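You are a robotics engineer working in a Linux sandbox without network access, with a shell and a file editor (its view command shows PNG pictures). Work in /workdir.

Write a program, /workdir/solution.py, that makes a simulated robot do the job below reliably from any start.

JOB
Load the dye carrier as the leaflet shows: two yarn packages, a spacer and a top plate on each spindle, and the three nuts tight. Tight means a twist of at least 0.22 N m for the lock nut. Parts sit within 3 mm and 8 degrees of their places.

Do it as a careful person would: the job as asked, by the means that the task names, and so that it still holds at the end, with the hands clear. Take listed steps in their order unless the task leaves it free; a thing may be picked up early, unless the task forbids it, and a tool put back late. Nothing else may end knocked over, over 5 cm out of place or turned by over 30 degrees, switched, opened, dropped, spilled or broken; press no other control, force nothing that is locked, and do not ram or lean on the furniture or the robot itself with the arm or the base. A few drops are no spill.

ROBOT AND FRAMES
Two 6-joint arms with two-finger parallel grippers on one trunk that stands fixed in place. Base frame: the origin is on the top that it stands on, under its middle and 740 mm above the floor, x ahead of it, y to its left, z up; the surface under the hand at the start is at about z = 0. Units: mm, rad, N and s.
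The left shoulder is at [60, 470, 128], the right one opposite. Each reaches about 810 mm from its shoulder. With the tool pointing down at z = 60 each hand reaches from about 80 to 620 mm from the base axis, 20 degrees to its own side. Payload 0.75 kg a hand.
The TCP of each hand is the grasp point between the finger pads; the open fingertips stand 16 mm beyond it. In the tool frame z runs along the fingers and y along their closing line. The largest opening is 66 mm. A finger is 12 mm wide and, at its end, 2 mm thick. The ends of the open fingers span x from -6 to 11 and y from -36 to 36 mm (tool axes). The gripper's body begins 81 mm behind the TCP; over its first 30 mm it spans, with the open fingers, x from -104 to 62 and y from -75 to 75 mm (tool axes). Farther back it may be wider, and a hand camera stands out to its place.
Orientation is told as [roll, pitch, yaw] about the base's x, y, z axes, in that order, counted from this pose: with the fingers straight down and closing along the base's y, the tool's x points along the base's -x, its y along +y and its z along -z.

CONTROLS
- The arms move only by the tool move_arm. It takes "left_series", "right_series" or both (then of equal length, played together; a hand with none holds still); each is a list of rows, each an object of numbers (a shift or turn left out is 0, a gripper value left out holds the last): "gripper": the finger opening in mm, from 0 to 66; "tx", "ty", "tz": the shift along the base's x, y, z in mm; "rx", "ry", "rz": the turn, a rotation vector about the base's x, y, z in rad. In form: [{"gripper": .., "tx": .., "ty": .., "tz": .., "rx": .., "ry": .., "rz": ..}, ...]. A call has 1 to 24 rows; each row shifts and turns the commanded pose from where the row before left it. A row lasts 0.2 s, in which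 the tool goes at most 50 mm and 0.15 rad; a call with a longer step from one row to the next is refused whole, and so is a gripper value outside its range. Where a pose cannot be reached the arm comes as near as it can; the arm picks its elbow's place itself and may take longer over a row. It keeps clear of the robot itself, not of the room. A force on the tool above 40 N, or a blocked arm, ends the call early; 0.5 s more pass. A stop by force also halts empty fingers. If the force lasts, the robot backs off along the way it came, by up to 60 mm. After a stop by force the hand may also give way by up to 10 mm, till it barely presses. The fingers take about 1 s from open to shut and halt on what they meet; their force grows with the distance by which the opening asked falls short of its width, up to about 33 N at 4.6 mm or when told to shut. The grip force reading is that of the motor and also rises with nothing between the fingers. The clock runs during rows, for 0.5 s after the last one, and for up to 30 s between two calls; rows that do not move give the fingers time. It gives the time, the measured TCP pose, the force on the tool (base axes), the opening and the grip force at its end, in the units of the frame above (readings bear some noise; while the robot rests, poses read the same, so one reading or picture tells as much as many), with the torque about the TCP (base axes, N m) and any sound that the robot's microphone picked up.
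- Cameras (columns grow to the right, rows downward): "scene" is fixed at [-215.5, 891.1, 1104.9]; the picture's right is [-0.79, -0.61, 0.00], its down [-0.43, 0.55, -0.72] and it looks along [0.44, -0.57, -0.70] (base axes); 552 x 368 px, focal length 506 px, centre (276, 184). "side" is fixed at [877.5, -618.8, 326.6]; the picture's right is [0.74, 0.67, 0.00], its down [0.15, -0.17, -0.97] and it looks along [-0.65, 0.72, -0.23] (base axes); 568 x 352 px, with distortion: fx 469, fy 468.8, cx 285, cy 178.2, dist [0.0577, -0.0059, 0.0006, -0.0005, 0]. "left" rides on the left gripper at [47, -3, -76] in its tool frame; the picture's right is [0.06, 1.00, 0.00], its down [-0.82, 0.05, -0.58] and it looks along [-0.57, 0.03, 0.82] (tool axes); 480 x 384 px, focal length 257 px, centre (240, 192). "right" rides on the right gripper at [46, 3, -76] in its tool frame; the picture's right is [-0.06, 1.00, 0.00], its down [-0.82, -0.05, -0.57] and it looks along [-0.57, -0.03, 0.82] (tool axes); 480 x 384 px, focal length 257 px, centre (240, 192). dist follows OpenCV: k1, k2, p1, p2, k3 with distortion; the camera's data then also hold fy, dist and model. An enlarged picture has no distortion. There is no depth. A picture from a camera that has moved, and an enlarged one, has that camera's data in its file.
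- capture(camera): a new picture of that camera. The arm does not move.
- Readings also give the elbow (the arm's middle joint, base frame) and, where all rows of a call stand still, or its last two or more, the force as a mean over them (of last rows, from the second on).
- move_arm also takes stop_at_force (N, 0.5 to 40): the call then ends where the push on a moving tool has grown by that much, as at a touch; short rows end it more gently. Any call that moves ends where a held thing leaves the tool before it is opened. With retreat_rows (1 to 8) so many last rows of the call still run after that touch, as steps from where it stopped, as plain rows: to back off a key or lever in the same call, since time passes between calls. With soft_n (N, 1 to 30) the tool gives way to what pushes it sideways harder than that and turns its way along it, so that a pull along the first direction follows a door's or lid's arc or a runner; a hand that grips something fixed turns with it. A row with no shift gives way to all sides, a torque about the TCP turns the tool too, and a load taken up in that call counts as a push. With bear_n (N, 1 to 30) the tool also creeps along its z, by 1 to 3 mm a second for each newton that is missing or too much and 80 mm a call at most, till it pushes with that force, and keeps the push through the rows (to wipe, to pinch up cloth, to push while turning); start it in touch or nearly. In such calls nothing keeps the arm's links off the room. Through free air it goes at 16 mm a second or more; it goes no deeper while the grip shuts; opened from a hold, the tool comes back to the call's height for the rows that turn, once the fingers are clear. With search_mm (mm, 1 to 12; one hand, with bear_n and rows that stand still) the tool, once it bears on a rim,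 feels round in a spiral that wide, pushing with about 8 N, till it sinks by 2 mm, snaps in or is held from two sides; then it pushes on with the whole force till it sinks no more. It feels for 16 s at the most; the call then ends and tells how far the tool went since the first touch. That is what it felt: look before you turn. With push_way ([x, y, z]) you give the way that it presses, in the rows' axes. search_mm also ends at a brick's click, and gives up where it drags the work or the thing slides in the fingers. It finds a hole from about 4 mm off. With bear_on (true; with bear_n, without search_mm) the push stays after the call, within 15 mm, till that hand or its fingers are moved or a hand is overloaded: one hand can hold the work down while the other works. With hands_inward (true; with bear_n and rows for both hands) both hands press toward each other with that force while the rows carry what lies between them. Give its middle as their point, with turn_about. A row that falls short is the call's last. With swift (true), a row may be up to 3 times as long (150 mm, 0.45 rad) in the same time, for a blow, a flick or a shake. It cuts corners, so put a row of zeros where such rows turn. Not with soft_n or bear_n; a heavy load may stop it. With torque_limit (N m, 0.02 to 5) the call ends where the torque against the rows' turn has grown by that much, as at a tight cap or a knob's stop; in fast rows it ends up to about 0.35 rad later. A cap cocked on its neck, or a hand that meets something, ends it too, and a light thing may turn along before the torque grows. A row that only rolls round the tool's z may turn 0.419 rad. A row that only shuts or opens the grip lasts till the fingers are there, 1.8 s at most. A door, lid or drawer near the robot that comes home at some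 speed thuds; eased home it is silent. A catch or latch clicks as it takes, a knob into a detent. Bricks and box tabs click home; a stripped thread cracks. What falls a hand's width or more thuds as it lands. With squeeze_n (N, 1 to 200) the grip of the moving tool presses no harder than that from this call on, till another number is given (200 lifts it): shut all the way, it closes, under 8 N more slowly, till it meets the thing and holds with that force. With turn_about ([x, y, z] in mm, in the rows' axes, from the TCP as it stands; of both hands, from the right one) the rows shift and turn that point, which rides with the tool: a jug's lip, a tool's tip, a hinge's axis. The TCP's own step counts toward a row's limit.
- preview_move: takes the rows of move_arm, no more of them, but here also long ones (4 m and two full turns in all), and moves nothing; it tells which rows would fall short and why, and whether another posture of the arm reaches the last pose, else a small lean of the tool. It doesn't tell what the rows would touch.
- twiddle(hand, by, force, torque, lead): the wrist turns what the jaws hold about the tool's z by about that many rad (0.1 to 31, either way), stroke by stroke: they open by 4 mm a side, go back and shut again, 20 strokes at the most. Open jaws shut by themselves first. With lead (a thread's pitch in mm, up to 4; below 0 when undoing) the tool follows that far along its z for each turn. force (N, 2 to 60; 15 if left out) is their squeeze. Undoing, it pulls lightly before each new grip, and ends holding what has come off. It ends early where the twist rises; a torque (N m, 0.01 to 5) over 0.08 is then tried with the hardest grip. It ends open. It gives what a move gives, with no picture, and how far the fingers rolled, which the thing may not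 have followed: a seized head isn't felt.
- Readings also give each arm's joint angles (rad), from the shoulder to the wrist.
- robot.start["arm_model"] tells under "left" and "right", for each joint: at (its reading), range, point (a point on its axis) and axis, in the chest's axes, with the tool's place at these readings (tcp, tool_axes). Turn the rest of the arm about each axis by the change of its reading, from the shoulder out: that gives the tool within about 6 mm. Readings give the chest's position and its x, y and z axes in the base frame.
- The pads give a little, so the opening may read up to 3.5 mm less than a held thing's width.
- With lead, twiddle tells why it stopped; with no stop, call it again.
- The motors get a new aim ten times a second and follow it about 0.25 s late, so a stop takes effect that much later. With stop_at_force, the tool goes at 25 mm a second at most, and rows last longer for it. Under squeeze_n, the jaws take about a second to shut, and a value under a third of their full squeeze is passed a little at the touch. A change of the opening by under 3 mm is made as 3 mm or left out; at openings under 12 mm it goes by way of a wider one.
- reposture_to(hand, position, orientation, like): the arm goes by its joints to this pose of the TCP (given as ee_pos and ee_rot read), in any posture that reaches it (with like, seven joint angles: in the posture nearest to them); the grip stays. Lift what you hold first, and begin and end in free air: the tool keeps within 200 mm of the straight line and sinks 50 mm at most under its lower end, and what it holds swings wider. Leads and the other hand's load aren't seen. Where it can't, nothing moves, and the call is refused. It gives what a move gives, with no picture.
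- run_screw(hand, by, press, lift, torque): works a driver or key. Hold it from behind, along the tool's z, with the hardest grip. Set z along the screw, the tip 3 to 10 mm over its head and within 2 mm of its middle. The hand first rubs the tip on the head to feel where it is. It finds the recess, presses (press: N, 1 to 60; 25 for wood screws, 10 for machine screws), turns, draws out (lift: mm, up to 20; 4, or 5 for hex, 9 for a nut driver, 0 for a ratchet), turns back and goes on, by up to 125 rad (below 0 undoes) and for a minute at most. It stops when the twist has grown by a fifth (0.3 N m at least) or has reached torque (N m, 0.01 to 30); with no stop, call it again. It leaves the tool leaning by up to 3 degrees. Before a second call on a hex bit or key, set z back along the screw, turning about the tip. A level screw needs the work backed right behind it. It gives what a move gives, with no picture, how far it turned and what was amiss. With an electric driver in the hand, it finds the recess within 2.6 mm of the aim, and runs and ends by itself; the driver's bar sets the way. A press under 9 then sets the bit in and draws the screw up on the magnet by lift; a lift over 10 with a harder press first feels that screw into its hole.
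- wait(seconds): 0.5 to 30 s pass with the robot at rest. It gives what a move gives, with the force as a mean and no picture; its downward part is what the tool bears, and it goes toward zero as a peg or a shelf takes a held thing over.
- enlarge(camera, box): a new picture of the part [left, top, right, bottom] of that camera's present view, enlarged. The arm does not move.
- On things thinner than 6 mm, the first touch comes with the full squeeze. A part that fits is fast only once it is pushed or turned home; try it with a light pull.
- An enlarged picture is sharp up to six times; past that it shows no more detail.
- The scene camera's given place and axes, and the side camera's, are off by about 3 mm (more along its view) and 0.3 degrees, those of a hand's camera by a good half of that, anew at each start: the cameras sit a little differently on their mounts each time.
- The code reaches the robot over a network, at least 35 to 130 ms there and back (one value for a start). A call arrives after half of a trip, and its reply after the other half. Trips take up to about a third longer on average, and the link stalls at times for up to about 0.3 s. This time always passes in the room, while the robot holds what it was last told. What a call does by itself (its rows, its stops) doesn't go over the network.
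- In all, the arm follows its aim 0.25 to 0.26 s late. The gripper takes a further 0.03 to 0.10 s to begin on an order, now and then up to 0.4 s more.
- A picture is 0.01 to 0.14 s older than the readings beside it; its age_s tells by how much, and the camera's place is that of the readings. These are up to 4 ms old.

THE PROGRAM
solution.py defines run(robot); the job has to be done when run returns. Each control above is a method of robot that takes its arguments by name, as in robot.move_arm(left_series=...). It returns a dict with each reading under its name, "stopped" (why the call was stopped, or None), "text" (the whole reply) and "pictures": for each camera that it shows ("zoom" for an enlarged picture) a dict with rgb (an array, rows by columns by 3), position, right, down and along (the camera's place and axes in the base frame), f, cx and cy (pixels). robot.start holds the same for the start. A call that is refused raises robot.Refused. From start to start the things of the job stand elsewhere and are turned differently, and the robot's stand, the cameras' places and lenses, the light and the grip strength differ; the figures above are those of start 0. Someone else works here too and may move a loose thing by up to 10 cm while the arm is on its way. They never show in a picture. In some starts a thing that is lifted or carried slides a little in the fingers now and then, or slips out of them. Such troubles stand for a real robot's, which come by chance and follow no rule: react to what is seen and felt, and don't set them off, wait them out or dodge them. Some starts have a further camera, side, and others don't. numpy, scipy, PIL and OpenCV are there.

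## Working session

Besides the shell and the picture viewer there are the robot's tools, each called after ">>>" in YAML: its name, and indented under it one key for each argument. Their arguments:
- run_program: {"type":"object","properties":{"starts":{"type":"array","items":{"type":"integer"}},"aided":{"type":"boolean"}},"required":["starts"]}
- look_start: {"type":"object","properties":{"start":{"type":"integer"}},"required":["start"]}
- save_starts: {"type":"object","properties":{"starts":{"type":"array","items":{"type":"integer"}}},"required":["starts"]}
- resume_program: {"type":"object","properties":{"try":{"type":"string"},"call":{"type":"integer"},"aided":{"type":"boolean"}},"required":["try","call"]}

Start 0 reads:
t: 0.0
left_ee_pos: [335.1, 116.1, 270.7]
left_ee_rot: [0.01, 0.009, 0.0]
left_ft_force: [-0.1, -0.2, 0.1]
left_ft_torque: [0.01, 0.0, -0.01]
left_gripper_width: 66.0
left_grip_force: 0.1
left_joint angles: [0.909, 0.365, 0.0, 0.923, 0.0, 1.866, 0.908]
left_elbow: [159.9, 342.0, 386.9]
right_ee_pos: [317.1, -156.7, 226.5]
right_ee_rot: [-0.009, 0.009, 0.002]
right_ft_force: [0.7, 0.7, -0.6]
right_ft_torque: [-0.01, 0.04, 0.02]
right_gripper_width: 66.0
right_grip_force: 0.0
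right_joint angles: [0.883, 0.166, 0.0, 1.367, 0.002, 1.623, 0.881]
right_elbow: [128.9, -387.0, 414.0]
chest position: [-0.1, -0.0, 128.0]
chest axes: [[1.0, 0.0, 0.0], [0.0, 1.0, 0.0], [0.0, 0.0, 1.0]]
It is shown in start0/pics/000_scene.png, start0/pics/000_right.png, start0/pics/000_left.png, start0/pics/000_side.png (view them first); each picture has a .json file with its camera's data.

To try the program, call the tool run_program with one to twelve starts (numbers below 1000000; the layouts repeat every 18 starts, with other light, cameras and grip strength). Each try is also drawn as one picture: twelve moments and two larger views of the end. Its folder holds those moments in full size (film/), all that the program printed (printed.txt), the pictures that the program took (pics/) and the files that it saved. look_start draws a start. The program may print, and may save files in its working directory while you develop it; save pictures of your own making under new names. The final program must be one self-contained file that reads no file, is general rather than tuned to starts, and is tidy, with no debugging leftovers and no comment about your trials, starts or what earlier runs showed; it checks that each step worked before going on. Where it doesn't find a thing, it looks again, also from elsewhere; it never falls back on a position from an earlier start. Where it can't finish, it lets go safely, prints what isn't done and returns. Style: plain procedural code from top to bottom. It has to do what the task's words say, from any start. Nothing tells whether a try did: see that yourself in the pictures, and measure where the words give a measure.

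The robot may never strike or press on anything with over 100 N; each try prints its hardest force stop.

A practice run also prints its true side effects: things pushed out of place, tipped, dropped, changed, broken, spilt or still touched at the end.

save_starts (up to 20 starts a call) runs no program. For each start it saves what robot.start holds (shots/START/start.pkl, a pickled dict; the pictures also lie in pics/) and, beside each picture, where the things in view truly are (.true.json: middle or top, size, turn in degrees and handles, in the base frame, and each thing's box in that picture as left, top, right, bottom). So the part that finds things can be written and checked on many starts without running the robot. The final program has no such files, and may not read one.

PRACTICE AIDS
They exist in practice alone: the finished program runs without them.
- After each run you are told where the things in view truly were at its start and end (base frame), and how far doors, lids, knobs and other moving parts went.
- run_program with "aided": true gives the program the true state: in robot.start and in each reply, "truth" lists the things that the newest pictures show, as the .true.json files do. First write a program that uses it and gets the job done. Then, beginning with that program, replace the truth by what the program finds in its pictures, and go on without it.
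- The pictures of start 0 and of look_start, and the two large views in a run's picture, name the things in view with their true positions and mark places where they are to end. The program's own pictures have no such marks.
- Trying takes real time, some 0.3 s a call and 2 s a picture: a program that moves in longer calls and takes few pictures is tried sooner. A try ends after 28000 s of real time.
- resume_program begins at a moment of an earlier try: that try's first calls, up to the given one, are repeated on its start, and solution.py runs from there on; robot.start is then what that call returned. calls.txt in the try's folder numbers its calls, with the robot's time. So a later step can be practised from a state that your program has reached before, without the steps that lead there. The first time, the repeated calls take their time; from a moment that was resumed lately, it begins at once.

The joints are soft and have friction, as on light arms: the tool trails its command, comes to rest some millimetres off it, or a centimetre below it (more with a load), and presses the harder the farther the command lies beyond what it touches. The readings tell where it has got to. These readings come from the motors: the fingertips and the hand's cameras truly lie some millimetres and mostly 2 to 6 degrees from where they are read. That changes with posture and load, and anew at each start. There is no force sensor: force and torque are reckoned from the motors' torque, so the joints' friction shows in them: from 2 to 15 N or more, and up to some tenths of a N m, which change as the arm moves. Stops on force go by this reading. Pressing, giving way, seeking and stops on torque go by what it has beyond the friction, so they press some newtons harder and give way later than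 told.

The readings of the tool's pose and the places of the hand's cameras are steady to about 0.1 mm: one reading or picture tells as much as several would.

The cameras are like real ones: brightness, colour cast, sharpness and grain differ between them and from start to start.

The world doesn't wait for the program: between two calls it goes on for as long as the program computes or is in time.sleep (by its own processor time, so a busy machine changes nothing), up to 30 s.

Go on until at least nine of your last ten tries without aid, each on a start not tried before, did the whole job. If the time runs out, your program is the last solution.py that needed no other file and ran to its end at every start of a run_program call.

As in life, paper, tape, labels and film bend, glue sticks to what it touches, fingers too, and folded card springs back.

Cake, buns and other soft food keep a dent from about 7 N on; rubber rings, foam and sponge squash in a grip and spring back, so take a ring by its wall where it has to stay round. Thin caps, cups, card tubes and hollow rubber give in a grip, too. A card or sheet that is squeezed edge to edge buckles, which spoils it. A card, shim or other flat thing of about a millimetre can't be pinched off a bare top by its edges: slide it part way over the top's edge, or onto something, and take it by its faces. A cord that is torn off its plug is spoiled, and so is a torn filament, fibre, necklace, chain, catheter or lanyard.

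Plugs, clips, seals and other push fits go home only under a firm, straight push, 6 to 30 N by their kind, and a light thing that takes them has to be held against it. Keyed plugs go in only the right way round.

```bash
cd /workdir; ls -laR . | head -60; nproc; free -g; python3 -V
```

```text
.:
total 16
drwxr-xr-x  4 agent agent 4096 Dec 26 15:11 .
drwxr-xr-x 22 root  root  4096 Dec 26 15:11 ..
drwxr-xr-x  2 agent agent 4096 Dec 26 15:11 pics
drwxr-xr-x  3 agent agent 4096 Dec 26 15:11 start0

./pics:
total 8
drwxr-xr-x 2 agent agent 4096 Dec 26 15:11 .
drwxr-xr-x 4 agent agent 4096 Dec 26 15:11 ..

./start0:
total 12
drwxr-xr-x 3 agent agent 4096 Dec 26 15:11 .
drwxr-xr-x 4 agent agent 4096 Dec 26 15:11 ..
drwxr-xr-x 2 agent agent 4096 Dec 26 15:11 pics

./start0/pics:
total 1280
drwxr-xr-x 2 agent agent   4096 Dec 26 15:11 .
drwxr-xr-x 3 agent agent   4096 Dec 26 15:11 ..
-rw-r--r-- 1 agent agent    194 Jan  1  1970 000_left.json
-rw-r--r-- 1 agent agent 283371 Jan  1  1970 000_left.png
-rw-r--r-- 1 agent agent    197 Jan  1  1970 000_right.json
-rw-r--r-- 1 agent agent 286310 Jan  1  1970 000_right.png
-rw-r--r-- 1 agent agent    195 Jan  1  1970 000_scene.json
-rw-r--r-- 1 agent agent 379518 Jan  1  1970 000_scene.png
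-rw-r--r-- 1 agent agent    271 Jan  1  1970 000_side.json
-rw-r--r-- 1 agent agent 331699 Jan  1  1970 000_side.png
2
               total        used        free      shared  buff/cache   available
Mem:               3           0           3           0           0           3
Swap:              0           0           0
Python 3.13.15
```

View /workdir/start0/pics/000_scene.png

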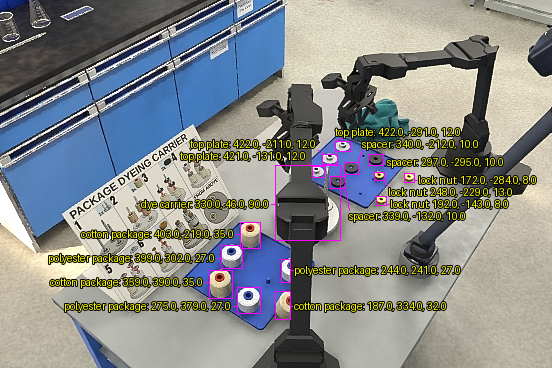

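View /workdir/start0/pics/000_right.png

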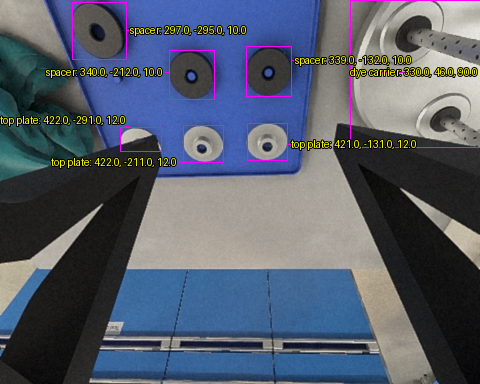

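View /workdir/start0/pics/000_left.png

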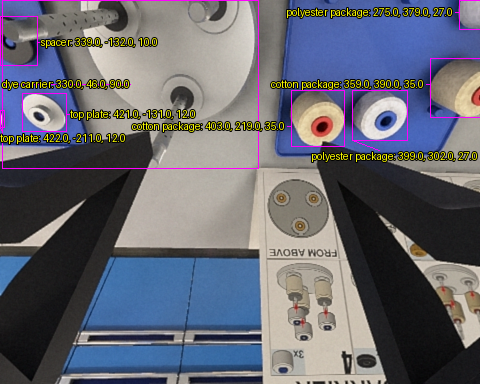

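View /workdir/start0/pics/000_side.png

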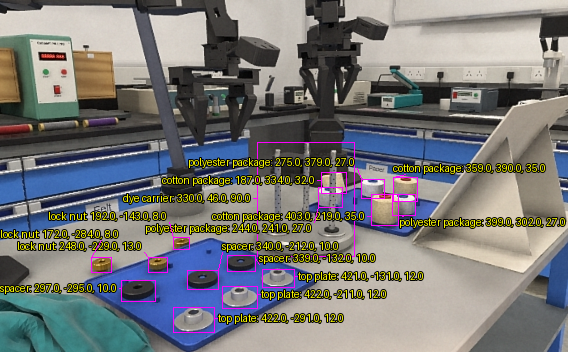

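>>> save_starts:
  starts: [0,1,2,3,4,5,6,7,8,9,10,11,12,13,14,15,16,17]

```text
shots/0: start.pkl, pics/000_scene.true.json, pics/000_right.true.json, pics/000_left.true.json, pics/000_side.true.json
shots/1: start.pkl, pics/000_scene.true.json, pics/000_right.true.json, pics/000_left.true.json, pics/000_side.true.json
shots/2: start.pkl, pics/000_scene.true.json, pics/000_right.true.json, pics/000_left.true.json, pics/000_side.true.json
shots/3: start.pkl, pics/000_scene.true.json, pics/000_right.true.json, pics/000_left.true.json, pics/000_side.true.json
shots/4: start.pkl, pics/000_scene.true.json, pics/000_right.true.json, pics/000_left.true.json, pics/000_side.true.json
shots/5: start.pkl, pics/000_scene.true.json, pics/000_right.true.json, pics/000_left.true.json, pics/000_side.true.json
shots/6: start.pkl, pics/000_scene.true.json, pics/000_right.true.json, pics/000_left.true.json, pics/000_side.true.json
shots/7: start.pkl, pics/000_scene.true.json, pics/000_right.true.json, pics/000_left.true.json, pics/000_side.true.json
shots/8: start.pkl, pics/000_scene.true.json, pics/000_right.true.json, pics/000_left.true.json, pics/000_side.true.json
shots/9: start.pkl, pics/000_scene.true.json, pics/000_right.true.json, pics/000_left.true.json, pics/000_side.true.json
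shots/10: start.pkl, pics/000_scene.true.json, pics/000_right.true.json, pics/000_left.true.json, pics/000_side.true.json
shots/11: start.pkl, pics/000_scene.true.json, pics/000_right.true.json, pics/000_left.true.json, pics/000_side.true.json
shots/12: start.pkl, pics/000_scene.true.json, pics/000_right.true.json, pics/000_left.true.json, pics/000_side.true.json
shots/13: start.pkl, pics/000_scene.true.json, pics/000_right.true.json, pics/000_left.true.json, pics/000_side.true.json
shots/14: start.pkl, pics/000_scene.true.json, pics/000_right.true.json, pics/000_left.true.json, pics/000_side.true.json
shots/15: start.pkl, pics/000_scene.true.json, pics/000_right.true.json, pics/000_left.true.json, pics/000_side.true.json
shots/16: start.pkl, pics/000_scene.true.json, pics/000_right.true.json, pics/000_left.true.json, pics/000_side.true.json
shots/17: start.pkl, pics/000_scene.true.json, pics/000_right.true.json, pics/000_left.true.json, pics/000_side.true.json
```

```bash
cd /workdir; cat start0/pics/*.json; ls -R shots | head -40; python3 -c "import cv2,scipy,numpy,PIL;print(cv2.__version__,scipy.__version__,numpy.__version__,PIL.__version__)"; pip list 2>/dev/null
```

```text
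{"position": [289.4, 112.9, 347.8], "right": [-0.0592, 0.9982, 0.0124], "down": [0.8206, 0.0415, 0.5701], "along": [0.5685, 0.044, -0.8215], "f": 257.0, "cx": 240.0, "cy": 192.0, "age_s": 0.036}{"position": [272.3, -152.6, 304.0], "right": [0.0583, 0.9982, -0.007], "down": [0.8209, -0.0439, 0.5694], "along": [0.5681, -0.0389, -0.8221], "f": 257.0, "cx": 240.0, "cy": 192.0, "age_s": 0.029}{"position": [-215.5, 891.1, 1104.9], "right": [-0.792, -0.6105, 0.0], "down": [-0.4254, 0.552, -0.7172], "along": [0.4378, -0.568, -0.6969], "f": 505.5, "cx": 276.0, "cy": 184.0, "age_s": 0.037}{"position": [877.5, -618.8, 326.6], "right": [0.7435, 0.6687, 0.0], "down": [0.1529, -0.17, -0.9735], "along": [-0.651, 0.7238, -0.2286], "f": 469.0, "cx": 285.0, "cy": 178.2, "fy": 468.8, "dist": [0.0577, -0.0059, 0.0006, -0.0005, 0], "model": "radial", "age_s": 0.024}shots:
0
1
10
11
12
13
14
15
16
17
2
3
4
5
6
7
8
9

shots/0:
pics
start.pkl

shots/0/pics:
000_left.json
000_left.png
000_left.true.json
000_right.json
000_right.png
000_right.true.json
000_scene.json
000_scene.png
000_scene.true.json
000_side.json
000_side.png
000_side.true.json

shots/1:
pics
4.12.0 1.16.1 2.3.5 12.3.0
```

```bash
cd /workdir; cat shots/0/pics/000_scene.true.json; echo; python3 -c "
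import pickle
d=pickle.load(open('shots/0/start.pkl','rb'))
for k,v in d.items():
    if k=='pictures':
        for c,p in v.items(): print(c,{a:(b if a!='rgb' else b.shape) for a,b in p.items()})
    else: print(k,':',v)
"
```

```text
{"time_s": 0.0, "things": [{"name": "dye carrier", "centre": [330.0, 46.0, 90.0], "size": [188.0, 188.0, 180.0], "yaw": -82.0, "tilt": 0, "foot_top_z": [0.0, 180.0], "box": [275, 165, 340, 240]}, {"name": "cotton package", "centre": [359.0, 390.0, 35.0], "size": [54.0, 54.0, 60.0], "yaw": -17.0, "tilt": 0, "foot_top_z": [5.0, 65.0], "box": [209, 270, 232, 298]}, {"name": "spacer", "centre": [339.0, -132.0, 10.0], "size": [46.0, 46.0, 10.0], "yaw": -89.0, "tilt": 0, "foot_top_z": [5.0, 15.0], "box": [330, 176, 345, 188]}, {"name": "polyester package", "centre": [275.0, 379.0, 27.0], "size": [54.0, 54.0, 44.0], "yaw": -87.0, "tilt": 0, "foot_top_z": [5.0, 49.0], "box": [237, 287, 260, 313]}, {"name": "top plate", "centre": [421.0, -131.0, 12.0], "size": [50.0, 50.0, 14.0], "yaw": -89.0, "tilt": 0, "foot_top_z": [5.0, 19.0], "box": [312, 166, 324, 177]}, {"name": "cotton package", "centre": [187.0, 334.0, 32.0], "size": [54.0, 54.0, 60.0], "yaw": 99.0, "tilt": 17, "foot_top_z": [-5.0, 70.0], "box": [275, 291, 290, 319]}, {"name": "spacer", "centre": [340.0, -212.0, 10.0], "size": [46.0, 46.0, 10.0], "yaw": -89.0, "tilt": 0, "foot_top_z": [5.0, 15.0], "box": [344, 162, 358, 174]}, {"name": "polyester package", "centre": [399.0, 302.0, 27.0], "size": [54.0, 54.0, 44.0], "yaw": -87.0, "tilt": 0, "foot_top_z": [5.0, 49.0], "box": [221, 245, 242, 268]}, {"name": "top plate", "centre": [422.0, -211.0, 12.0], "size": [50.0, 50.0, 14.0], "yaw": -89.0, "tilt": 0, "foot_top_z": [5.0, 19.0], "box": [322, 154, 337, 164]}, {"name": "cotton package", "centre":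 [403.0, 219.0, 35.0], "size": [54.0, 54.0, 60.0], "yaw": -87.0, "tilt": 0, "foot_top_z": [5.0, 65.0], "box": [240, 222, 260, 248]}, {"name": "spacer", "centre": [297.0, -295.0, 10.0], "size": [46.0, 46.0, 10.0], "yaw": -120.0, "tilt": 0, "foot_top_z": [5.0, 15.0], "box": [368, 154, 383, 165]}, {"name": "polyester package", "centre": [244.0, 241.0, 27.0], "size": [54.0, 54.0, 44.0], "yaw": -84.0, "tilt": 0, "foot_top_z": [5.0, 49.0], "box": [281, 259, 290, 282]}, {"name": "top plate", "centre": [422.0, -291.0, 12.0], "size": [50.0, 50.0, 14.0], "yaw": -89.0, "tilt": 0, "foot_top_z": [5.0, 19.0], "box": [335, 141, 350, 151]}, {"name": "lock nut", "centre": [248.0, -229.0, 13.0], "size": [30.0, 30.0, 15.0], "yaw": -41.0, "tilt": 0, "foot_top_z": [5.0, 20.0], "box": [374, 172, 384, 180]}, {"name": "lock nut", "centre": [192.0, -143.0, 8.0], "size": [30.0, 30.0, 15.0], "yaw": 43.0, "tilt": 0, "foot_top_z": [0.0, 15.0], "box": [376, 196, 386, 205]}, {"name": "lock nut", "centre": [172.0, -284.0, 8.0], "size": [30.0, 30.0, 15.0], "yaw": 53.0, "tilt": 0, "foot_top_z": [0.0, 15.0], "box": [404, 173, 414, 182]}]}
stopped : None
text : t: 0.0
left_ee_pos: [335.1, 116.1, 270.7]
left_ee_rot: [0.01, 0.009, 0.0]
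left_ft_force: [-0.1, -0.2, 0.1]
left_ft_torque: [0.01, 0.0, -0.01]
left_gripper_width: 66.0
left_grip_force: 0.1
left_joint angles: [0.909, 0.365, 0.0, 0.923, 0.0, 1.866, 0.908]
left_elbow: [159.9, 342.0, 386.9]
right_ee_pos: [317.1, -156.7, 226.5]
right_ee_rot: [-0.009, 0.009, 0.002]
right_ft_force: [0.7, 0.7, -0.6]
right_ft_torque: [-0.01, 0.04, 0.02]
right_gripper_width: 66.0
right_grip_force: 0.0
right_joint angles: [0.883, 0.166, 0.0, 1.367, 0.002, 1.623, 0.881]
right_elbow: [128.9, -387.0, 414.0]
chest position: [-0.1, -0.0, 128.0]
chest axes: [[1.0, 0.0, 0.0], [0.0, 1.0, 0.0], [0.0, 0.0, 1.0]]
t : 0.0
left_ee_pos : [335.1, 116.1, 270.7]
left_ee_rot : [0.01, 0.009, 0.0]
left_ft_force : [-0.1, -0.2, 0.1]
left_ft_torque : [0.01, 0.0, -0.01]
left_gripper_width : 66.0
left_grip_force : 0.1
left_joint angles : [0.909, 0.365, 0.0, 0.923, 0.0, 1.866, 0.908]
left_elbow : [159.9, 342.0, 386.9]
right_ee_pos : [317.1, -156.7, 226.5]
right_ee_rot : [-0.009, 0.009, 0.002]
right_ft_force : [0.7, 0.7, -0.6]
right_ft_torque : [-0.01, 0.04, 0.02]
right_gripper_width : 66.0
right_grip_force : 0.0
right_joint angles : [0.883, 0.166, 0.0, 1.367, 0.002, 1.623, 0.881]
right_elbow : [128.9, -387.0, 414.0]
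chest position : [-0.1, -0.0, 128.0]
chest axes : [[1.0, 0.0, 0.0], [0.0, 1.0, 0.0], [0.0, 0.0, 1.0]]
scene {'position': array([-215.5,  891.1, 1104.9]), 'right': array([-0.792 , -0.6105,  0.    ]), 'down': array([-0.4254,  0.552 , -0.7172]), 'along': array([ 0.4378, -0.568 , -0.6969]), 'f': 505.5, 'cx': 276.0, 'cy': 184.0, 'age_s': 0.037, 'rgb': (368, 552, 3)}
right {'position': array([ 272.3, -152.6,  304. ]), 'right': array([ 0.0583,  0.9982, -0.007 ]), 'down': array([ 0.8209, -0.0439,  0.5694]), 'along': array([ 0.5681, -0.0389, -0.8221]), 'f': 257.0, 'cx': 240.0, 'cy': 192.0, 'age_s': 0.029, 'rgb': (384, 480, 3)}
left {'position': array([289.4, 112.9, 347.8]), 'right': array([-0.0592,  0.9982,  0.0124]), 'down': array([0.8206, 0.0415, 0.5701]), 'along': array([ 0.5685,  0.044 , -0.8215]), 'f': 257.0, 'cx': 240.0, 'cy': 192.0, 'age_s': 0.036, 'rgb': (384, 480, 3)}
side {'position': array([ 877.5, -618.8,  326.6]), 'right': array([0.7435, 0.6687, 0.    ]), 'down': array([ 0.1529, -0.17  , -0.9735]), 'along': array([-0.651 ,  0.7238, -0.2286]), 'f': 469.0, 'cx': 285.0, 'cy': 178.2, 'fy': 468.8, 'dist': array([ 0.0577, -0.0059,  0.0006, -0.0005,  0.    ]), 'model': 'radial', 'age_s': 0.024, 'rgb': (352, 568, 3)}
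arm_model : {'left': {'at': [0.90984, 0.36495, 0.0, 0.92398, 0.00052, 1.86628, 0.90827], 'range': [[-3.05433, 3.05433], [-1.81514, 1.22173], [0.0, 0.0], [0.03491, 3.10669], [-3.05433, 3.05433], [-1.8326, 2.19911], [-3.05433, 3.05433]], 'point': [[60.0, 470.0, -48.0], [60.0, 470.0, 0.0], [60.0, 470.0, 0.0], [159.9, 341.6, 259.0], [277.8, 189.9, 314.6], [336.8, 114.1, 342.5], [335.8, 115.2, 237.7]], 'axis': [[0.0, 0.0, -1.0], [0.7894, 0.6138, 0.0], [0.0, 0.0, 0.0], [0.7894, 0.6138, 0.0], [-0.5896, 0.7583, -0.2781], [0.7895, 0.6137, -0.0005], [0.0087, -0.0105, 0.9999]], 'slides': [False, False, False, False, False, False, False], 'tcp': [335.1, 116.2, 142.7], 'tool_axes': [[-1.0, 0.0008, 0.0079], [0.0009, 0.9999, 0.0104], [-0.0079, 0.0105, -0.9999]]}, 'right': {'at': [0.88296, 0.16511, 0.0, 1.36572, 0.00192, 1.62351, 0.88104], 'range': [[-3.05433, 3.05433], [-1.81514, 1.22173], [0.0, 0.0], [0.03491, 3.10669], [-3.05433, 3.05433], [-1.8326, 2.19911], [-3.05433, 3.05433]], 'point': [[60.0, -470.0, -48.0], [60.0, -470.0, 0.0], [60.0, -470.0, 0.0], [128.6, -386.5, 286.2], [255.5, -232.1, 294.1], [318.9, -154.9, 298.1], [317.9, -155.8, 193.4]], 'axis': [[0.0, 0.0, 1.0], [-0.7726, 0.6348, 0.0], [0.0, 0.0, 0.0], [-0.7726, 0.6348, 0.0], [0.6343, 0.772, 0.0399], [-0.7727, 0.6348, 0.002], [-0.0096, -0.0086, -0.9999]], 'slides': [False, False, False, False, False, False, False], 'tcp': [317.1, -156.6, 98.4], 'tool_axes': [[-1.0, -0.0013, 0.0088], [-0.0013, 1.0, -0.0086], [-0.0088, -0.0086, -0.9999]]}}
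```

```bash
cd /workdir; mkdir -p v; python3 -c "
from PIL import Image
for j in range(2):
    W=Image.new('RGB',(552*3,368*3))
    for i in range(9):
        W.paste(Image.open(f'shots/{i+9*j}/pics/000_scene.png'),((i%3)*552,(i//3)*368))
    W.save(f'v/scenes{j}.png')
"; ls shots/*/pics/000_side.png
```

```text
shots/0/pics/000_side.png
shots/1/pics/000_side.png
shots/10/pics/000_side.png
shots/11/pics/000_side.png
shots/12/pics/000_side.png
shots/13/pics/000_side.png
shots/14/pics/000_side.png
shots/15/pics/000_side.png
shots/16/pics/000_side.png
shots/17/pics/000_side.png
shots/2/pics/000_side.png
shots/3/pics/000_side.png
shots/4/pics/000_side.png
shots/5/pics/000_side.png
shots/6/pics/000_side.png
shots/7/pics/000_side.png
shots/8/pics/000_side.png
shots/9/pics/000_side.png
```

View /workdir/v/scenes0.png

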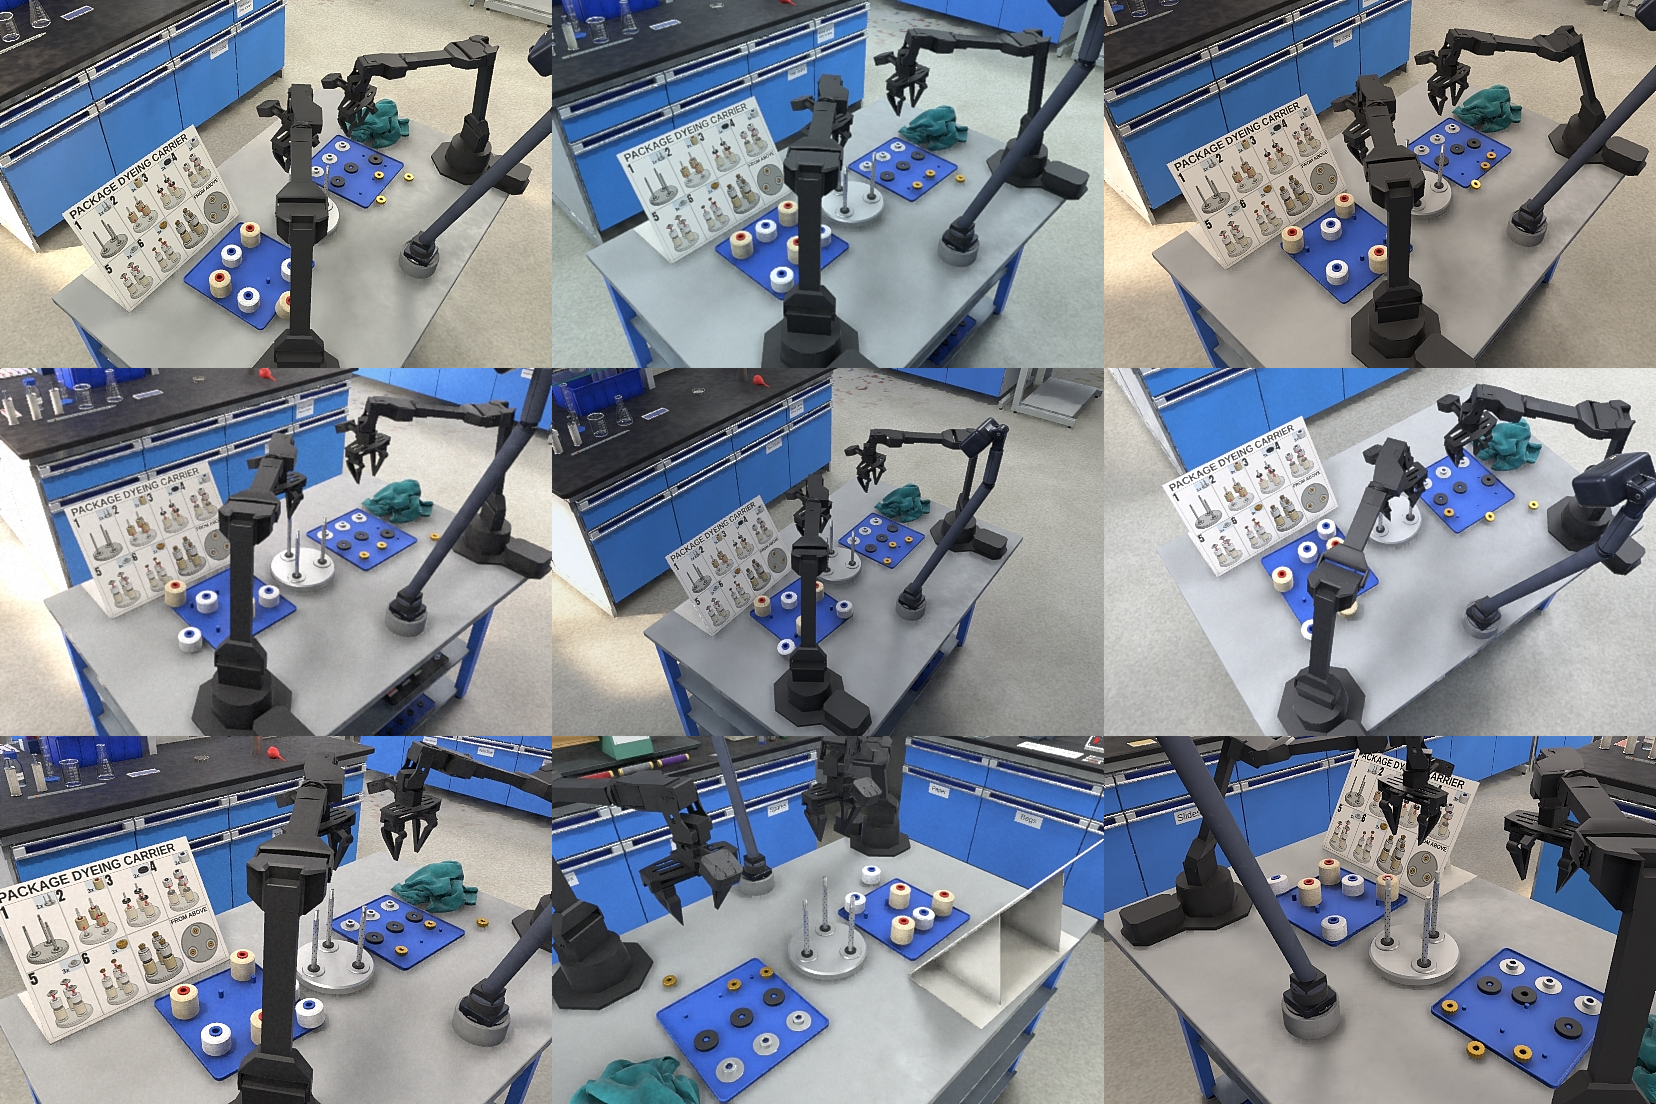

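View /workdir/v/scenes1.png

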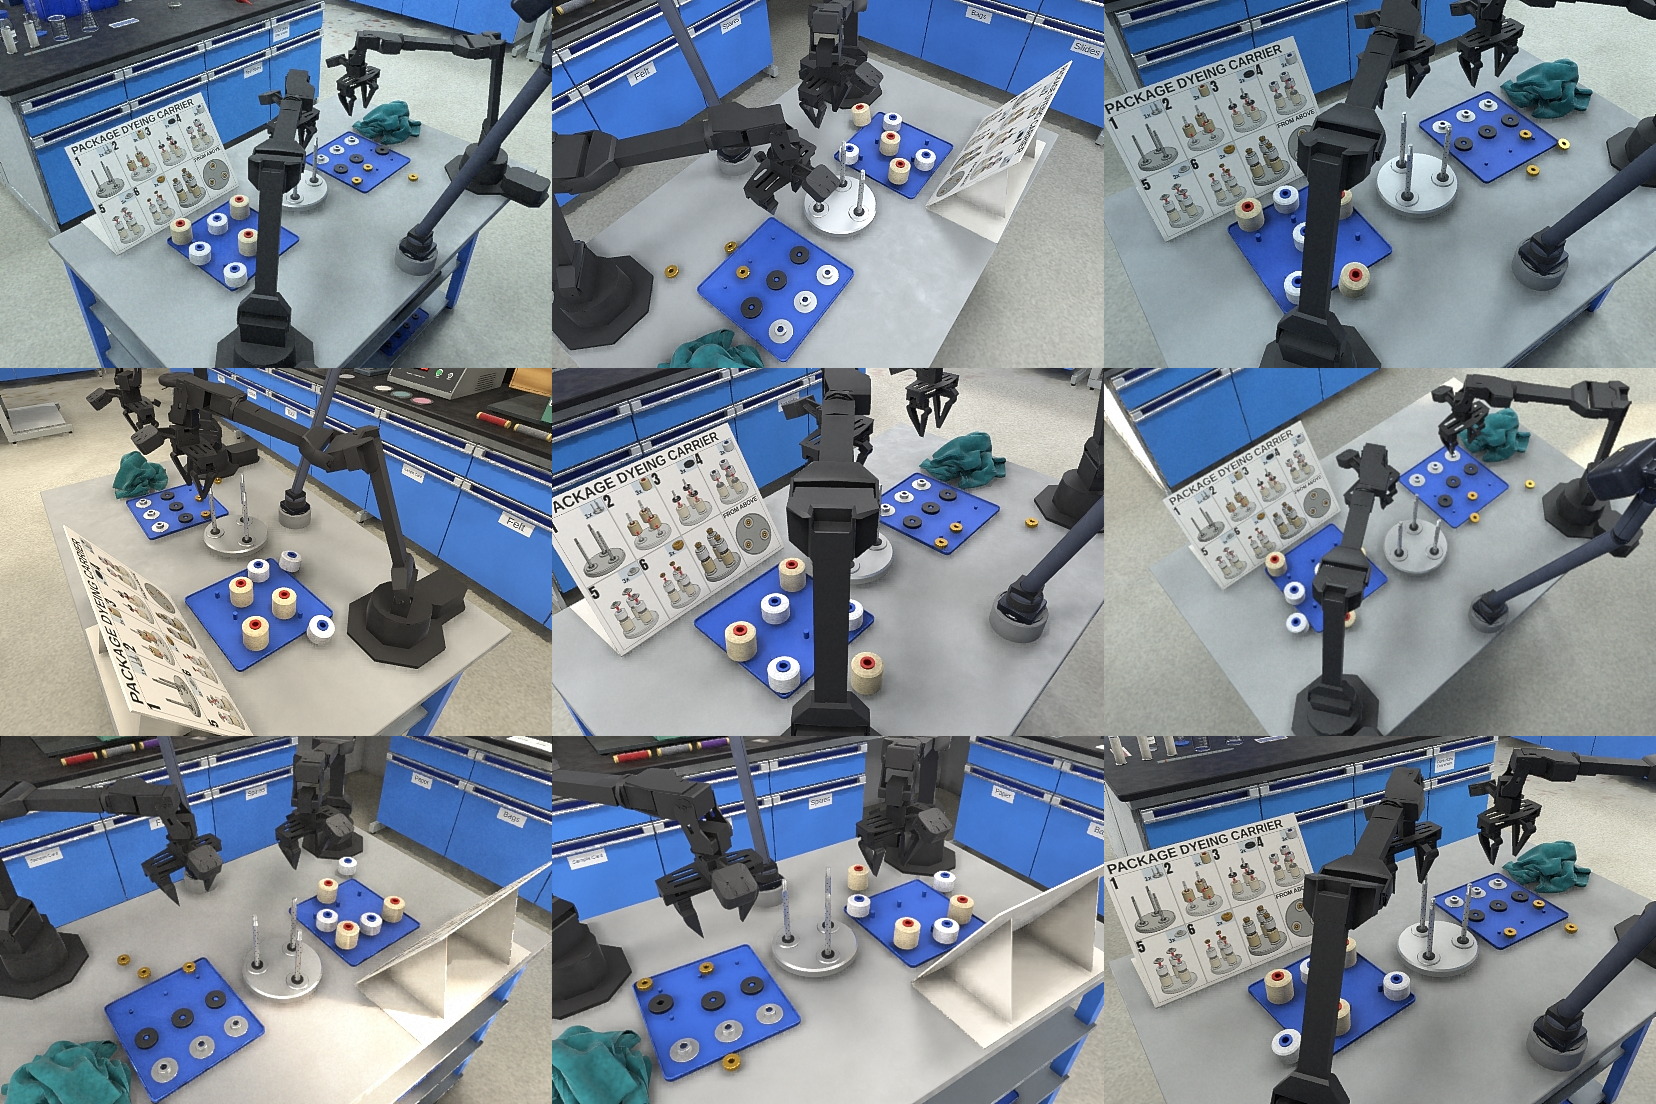

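```bash
cd /workdir; cat > dump.py <<'E'
import json,glob,pickle
for s in range(18):
    seen={}
    for f in glob.glob(f'shots/{s}/pics/*.true.json'):
        for t in json.load(open(f))['things']:
            seen[(t['name'],tuple(t['centre']))]=t
    d=pickle.load(open(f'shots/{s}/start.pkl','rb'))
    print('---',s,d['left_ee_pos'],d['right_ee_pos'],d['chest position'], d['arm_model']['left']['point'][1])
    by={}
    for k,t in sorted(seen.items()):
        by.setdefault(t['name'],[]).append('(%d,%d,%d%s)'%(*t['centre'],' T%d'%t['tilt'] if t['tilt'] else '')+(' y%d'%t['yaw'] if 'carrier' in t['name'] else ''))
    for n,v in by.items(): print('  ',n,' '.join(v))
E
python3 dump.py
cat > solution.py <<'E'
def run(robot):
    r = robot.enlarge(camera="scene", box=[0,100,260,320])
    r = robot.enlarge(camera="scene", box=[0,130,120,230])
    r = robot.enlarge(camera="scene", box=[100,110,230,220])
    r = robot.enlarge(camera="scene", box=[0,210,130,310])
    r = robot.enlarge(camera="scene", box=[100,180,230,280])
    r = robot.enlarge(camera="scene", box=[280,140,400,270])
    r = robot.enlarge(camera="scene", box=[330,150,500,240])
    print(r['text'])
    print({k:v for k,v in r['pictures']['zoom'].items() if k!='rgb'}, r['pictures']['zoom']['rgb'].shape)
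E
```

```text
--- 0 [335.1, 116.1, 270.7] [317.1, -156.7, 226.5] [-0.1, -0.0, 128.0] [60.0, 470.0, 0.0]
   cotton package (187,334,32 T17) (359,390,35) (403,219,35)
   dye carrier (330,46,90) y-82
   lock nut (172,-284,8) (192,-143,8) (248,-229,13)
   polyester package (244,241,27) (275,379,27) (399,302,27)
   spacer (297,-295,10) (339,-132,10) (340,-212,10)
   top plate (421,-131,12) (422,-291,12) (422,-211,12)
--- 1 [316.7, 158.9, 226.6] [314.8, -162.9, 249.8] [-0.0, -0.2, 128.0] [60.0, 470.0, 0.0]
   cotton package (277,301,35) (394,389,35) (400,223,35)
   dye carrier (324,47,90) y-98
   lock nut (166,-277,8) (236,-150,13) (243,-228,13)
   polyester package (238,391,27) (280,219,27) (397,306,27)
   spacer (335,-290,10) (335,-210,10) (335,-130,10)
   top plate (417,-290,12) (417,-210,12) (417,-130,12)
--- 2 [348.8, 231.6, 226.9] [346.3, -74.2, 225.0] [0.1, -0.1, 128.0] [60.0, 470.0, 0.0]
   cotton package (214,355,36 T4) (413,280,35) (424,458,36 T4)
   dye carrier (302,82,90) y-91
   lock nut (204,-58,10 T17) (227,-145,13 T3) (240,-199,13)
   polyester package (230,269,28 T4) (269,451,27) (383,360,27)
   spacer (320,-221,10) (342,-160,10) (345,-80,10)
   top plate (422,-243,12) (424,-163,12) (427,-83,12)
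--- 3 [321.8, 148.5, 226.6] [311.0, -169.3, 247.9] [0.1, 0.1, 127.9] [60.0, 470.0, 0.0]
   cotton package (280,298,35) (401,216,35) (441,402,36 T6)
   dye carrier (328,51,90) y-89
   lock nut (181,-383,8) (253,-210,13) (253,-130,13)
   polyester package (281,215,27) (284,458,22) (369,353,27)
   spacer (289,-282,10) (335,-210,10) (335,-130,10)
   top plate (417,-290,12) (417,-210,12) (417,-130,12)
--- 4 [342.6, 91.2, 226.3] [359.9, -267.7, 228.3] [0.1, -0.1, 128.1] [60.0, 470.0, 0.0]
   cotton package (218,299,35) (289,155,35) (386,319,35)
   dye carrier (329,-19,90) y-2
   lock nut (189,-148,13 T3) (192,-310,13) (225,-244,13)
   polyester package (164,157,28 T6) (207,399,24 T14) (339,238,27)
   spacer (285,-340,10) (285,-260,10) (285,-180,10)
   top plate (367,-340,12) (367,-260,12) (367,-180,12)
--- 5 [279.7, 77.2, 274.8] [310.7, -170.1, 276.6] [0.0, 0.2, 127.8] [60.0, 470.0, 0.0]
   cotton package (237,274,32 T14) (406,197,35) (410,372,36 T4)
   dye carrier (412,-5,90) y-100
   lock nut (196,-399,8) (243,-256,10 T18) (326,-163,13)
   polyester package (236,387,24 T9) (450,267,27) (486,179,27)
   spacer (354,-354,10) (385,-260,10) (385,-180,10)
   top plate (467,-340,12) (467,-260,12) (467,-180,12)
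--- 6 [319.2, 154.8, 275.3] [279.0, -78.5, 269.5] [-0.1, 0.0, 127.8] [60.0, 470.0, 0.0]
   cotton package (241,344,35) (401,420,35) (425,259,35)
   dye carrier (319,83,90) y-3
   lock nut (204,-355,8) (253,-80,13) (280,-231,13)
   polyester package (221,246,29 T9) (281,427,27) (304,236,28 T4)
   spacer (335,-240,10) (335,-160,10) (335,-80,10)
   top plate (417,-240,12) (417,-160,12) (417,-80,12)
--- 7 [288.2, 35.0, 267.2] [334.0, -321.9, 259.6] [-0.3, 0.1, 127.9] [60.0, 470.0, 0.0]
   cotton package (347,225,35) (445,117,35) (445,283,35)
   dye carrier (353,-46,90) y173
   lock nut (192,-370,8) (304,-275,13) (321,-201,13 T3)
   polyester package (208,264,22) (281,121,28 T3) (445,200,27)
   spacer (385,-390,10) (385,-310,10) (385,-230,10)
   top plate (467,-390,12) (467,-310,12) (467,-230,12)
--- 8 [342.9, 91.1, 225.8] [364.7, -203.5, 226.4] [0.0, 0.0, 127.9] [60.0, 470.0, 0.0]
   cotton package (239,306,35) (338,351,35) (385,189,35)
   dye carrier (262,-9,90) y-90
   lock nut (141,-253,8) (184,-314,13) (185,-164,13)
   polyester package (189,158,28 T4) (215,403,25 T16) (343,268,27)
   spacer (290,-177,10) (295,-337,10) (312,-238,10)
   top plate (372,-174,12) (374,-254,12) (377,-334,12)
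--- 9 [339.9, 100.9, 225.3] [365.2, -204.6, 227.5] [0.1, -0.0, 128.1] [60.0, 470.0, 0.0]
   cotton package (323,271,35) (446,193,35) (480,367,35)
   dye carrier (409,0,90) y-81
   lock nut (197,-300,8) (306,-157,13) (324,-238,13)
   polyester package (268,365,28 T4) (387,380,28 T4) (443,276,27)
   spacer (354,-359,10) (385,-260,10) (385,-180,10)
   top plate (467,-340,12) (467,-260,12) (467,-180,12)
--- 10 [282.2, 68.9, 276.8] [324.7, -141.9, 227.0] [0.0, -0.0, 128.1] [60.0, 470.0, 0.0]
   cotton package (184,351,32 T16) (320,293,35) (395,217,35)
   dye carrier (325,45,90) y-90
   lock nut (130,-337,8) (194,-212,10 T18) (264,-243,13)
   polyester package (247,195,28 T4) (275,383,27) (428,303,27)
   spacer (335,-290,10) (335,-210,10) (335,-130,10)
   top plate (417,-290,12) (417,-210,12) (417,-130,12)
--- 11 [338.0, 107.3, 266.3] [331.1, -125.3, 226.1] [-0.0, -0.1, 128.0] [60.0, 470.0, 0.0]
   cotton package (172,322,32 T15) (349,242,35) (429,413,36 T4)
   dye carrier (314,58,90) y-90
   lock nut (192,-193,8) (212,-321,10 T18) (288,-268,13)
   polyester package (219,412,27 T1) (315,342,27) (430,328,28 T4)
   spacer (354,-283,10) (355,-203,10) (356,-123,10)
   top plate (436,-284,12) (437,-204,12) (438,-124,12)
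--- 12 [341.3, 98.5, 259.4] [339.8, -244.5, 258.4] [0.2, -0.1, 128.1] [60.0, 470.0, 0.0]
   cotton package (244,304,35) (307,220,35) (341,343,35)
   dye carrier (198,-14,90) y5
   lock nut (94,-346,8) (203,-260,13) (227,-159,13)
   polyester package (141,180,24 T15) (216,402,24 T12) (231,170,27)
   spacer (285,-340,10) (285,-260,10) (285,-180,10)
   top plate (367,-340,12) (367,-260,12) (367,-180,12)
--- 13 [317.4, 158.6, 261.7] [367.7, -199.8, 227.0] [-0.0, 0.2, 128.2] [60.0, 470.0, 0.0]
   cotton package (127,304,30) (336,404,36 T4) (395,217,35)
   dye carrier (366,61,90) y-88
   lock nut (119,-321,8) (235,-99,13 T3) (241,-174,13)
   polyester package (231,399,28 T5) (240,219,27) (356,302,27)
   spacer (335,-290,10) (335,-210,10) (335,-130,10)
   top plate (417,-290,12) (417,-210,12) (417,-130,12)
--- 14 [338.7, 104.4, 226.3] [355.2, -221.3, 227.7] [0.0, -0.1, 128.0] [60.0, 470.0, 0.0]
   cotton package (235,301,32 T17) (358,159,35) (488,342,36 T3)
   dye carrier (284,-2,90) y-8
   lock nut (219,-433,8) (243,-206,10 T18) (303,-260,13)
   polyester package (305,403,23 T5) (381,253,27) (383,355,28 T4)
   spacer (348,-187,10) (385,-340,10) (385,-260,10)
   top plate (467,-340,12) (467,-260,12) (467,-180,12)
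--- 15 [337.6, 107.7, 225.1] [312.8, -166.2, 226.9] [-0.0, 0.1, 128.1] [60.0, 470.0, 0.0]
   cotton package (283,245,35 T2) (445,167,35) (445,333,35)
   dye carrier (422,-15,90) y-92
   lock nut (174,-306,8) (242,-282,8) (294,-191,13 T2)
   polyester package (213,390,22) (369,169,27) (445,250,27)
   spacer (407,-186,10) (408,-266,10) (410,-346,10)
   top plate (489,-184,12) (490,-264,12) (492,-344,12)
--- 16 [340.0, 100.3, 226.0] [344.3, -237.6, 227.3] [-0.1, -0.1, 128.0] [60.0, 470.0, 0.0]
   cotton package (90,222,30) (345,167,35) (345,333,35)
   dye carrier (246,-9,90) y-93
   lock nut (169,-356,13) (191,-237,13) (428,-285,8)
   polyester package (193,147,28 T4) (219,407,22) (379,254,27)
   spacer (233,-345,10) (280,-259,10) (283,-179,10)
   top plate (358,-342,12) (362,-262,12) (365,-182,12)
--- 17 [344.2, 85.6, 225.6] [316.5, -159.6, 226.6] [-0.0, -0.1, 128.0] [60.0, 470.0, 0.0]
   cotton package (274,303,35) (411,353,35) (429,188,35)
   dye carrier (345,-12,90) y-91
   lock nut (217,-330,8) (285,-188,13) (327,-341,13)
   polyester package (270,405,24 T12) (282,153,28 T4) (420,271,27)
   spacer (386,-337,10) (388,-257,10) (389,-177,10)
   top plate (468,-339,12) (470,-259,12) (471,-179,12)
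```

>>> run_program:
  starts: [6]
  aided: true

```text
start 6: the program ran to its end; ended at 1 s after 7 calls; force stops 0; side effects: none; picture: runs/002_start6/film.png
truly, at the start (base frame, mm): dye carrier middle [319.0, 83.0, 90.0], turned -3.0 degrees; cotton package middle [401.0, 420.0, 35.0], turned -93.0 degrees; spacer middle [335.0, -80.0, 10.0], turned -90.0 degrees; polyester package middle [281.0, 427.0, 27.0], turned -93.0 degrees; top plate middle [417.0, -80.0, 12.0], turned -90.0 degrees; cotton package middle [241.0, 344.0, 35.0], turned 142.0 degrees; spacer middle [335.0, -160.0, 10.0], turned -90.0 degrees; polyester package middle [221.0, 246.0, 29.0], turned -99.0 degrees; top plate middle [417.0, -160.0, 12.0], turned -90.0 degrees; cotton package middle [425.0, 259.0, 35.0], turned -3.0 degrees; spacer middle [335.0, -240.0, 10.0], turned -90.0 degrees; polyester package middle [304.0, 236.0, 28.0], turned 96.0 degrees; top plate middle [417.0, -240.0, 12.0], turned -90.0 degrees; lock nut middle [253.0, -80.0, 13.0], turned -90.0 degrees; lock nut middle [280.0, -231.0, 13.0], turned 13.0 degrees; lock nut middle [204.0, -355.0, 8.0], turned 55.0 degrees
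truly, at the end (base frame, mm): dye carrier middle [319.0, 83.0, 90.0], turned -3.0 degrees; cotton package middle [401.0, 420.0, 35.0], turned -93.0 degrees; spacer middle [335.0, -80.0, 10.0], turned -90.0 degrees; polyester package middle [281.0, 427.0, 27.0], turned -93.0 degrees; top plate middle [417.0, -80.0, 12.0], turned -90.0 degrees; cotton package middle [241.0, 344.0, 35.0], turned 142.0 degrees; spacer middle [335.0, -160.0, 10.0], turned -90.0 degrees; polyester package middle [221.0, 246.0, 29.0], turned -99.0 degrees; top plate middle [417.0, -160.0, 12.0], turned -90.0 degrees; cotton package middle [425.0, 259.0, 35.0], turned -3.0 degrees; spacer middle [335.0, -240.0, 10.0], turned -90.0 degrees; polyester package middle [304.0, 236.0, 28.0], turned 96.0 degrees; top plate middle [417.0, -240.0, 12.0], turned -90.0 degrees; lock nut middle [253.0, -80.0, 13.0], turned -90.0 degrees; lock nut middle [280.0, -231.0, 13.0], turned 13.0 degrees; lock nut middle [204.0, -355.0, 8.0], turned 55.0 degrees
3.25 times; it has an f, cx and cy of its own
{'position': array([-304.6,  777. ,  692.3]), 'right': array([-0.6432, -0.7657,  0.    ]), 'down': array([-0.3983,  0.3345, -0.8541]), 'along': array([ 0.654 , -0.5493, -0.5201]), 'f': 1634.3, 'cx': -175.3, 'cy': 148.3, 'age_s': 0.052} (368, 552, 3)
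```

```bash
cd /workdir; ls -R runs/002_start6 | head -50; cat runs/002_start6/calls.txt; python3 -c "
from PIL import Image
import glob
fs=sorted(glob.glob('runs/002_start6/pics/*zoom*.png'))
W=Image.new('RGB',(552*3,368*3))
for i,f in enumerate(fs):
    W.paste(Image.open(f),((i%3)*552,(i//3)*368))
W.save('v/z.png')
"
```

```text
runs/002_start6:
calls.txt
film
film.png
pics
printed.txt
solution.py

runs/002_start6/film:
00_0s.png
01_0s.png
02_0s.png
03_0s.png
04_0s.png
05_0s.png
06_1s.png
07_1s.png
08_1s.png
09_1s.png
10_1s.png
11_1s.png

runs/002_start6/pics:
000_left.json
000_left.png
000_right.json
000_right.png
000_scene.json
000_scene.png
000_side.json
000_side.png
001_zoom.json
001_zoom.png
002_zoom.json
002_zoom.png
003_zoom.json
003_zoom.png
004_zoom.json
004_zoom.png
005_zoom.json
005_zoom.png
006_zoom.json
006_zoom.png
007_zoom.json
007_zoom.png
1 0.1 s enlarge
2 0.2 s enlarge
3 0.3 s enlarge
4 0.4 s enlarge
5 0.5 s enlarge
6 0.6 s enlarge
7 0.7 s enlarge
```

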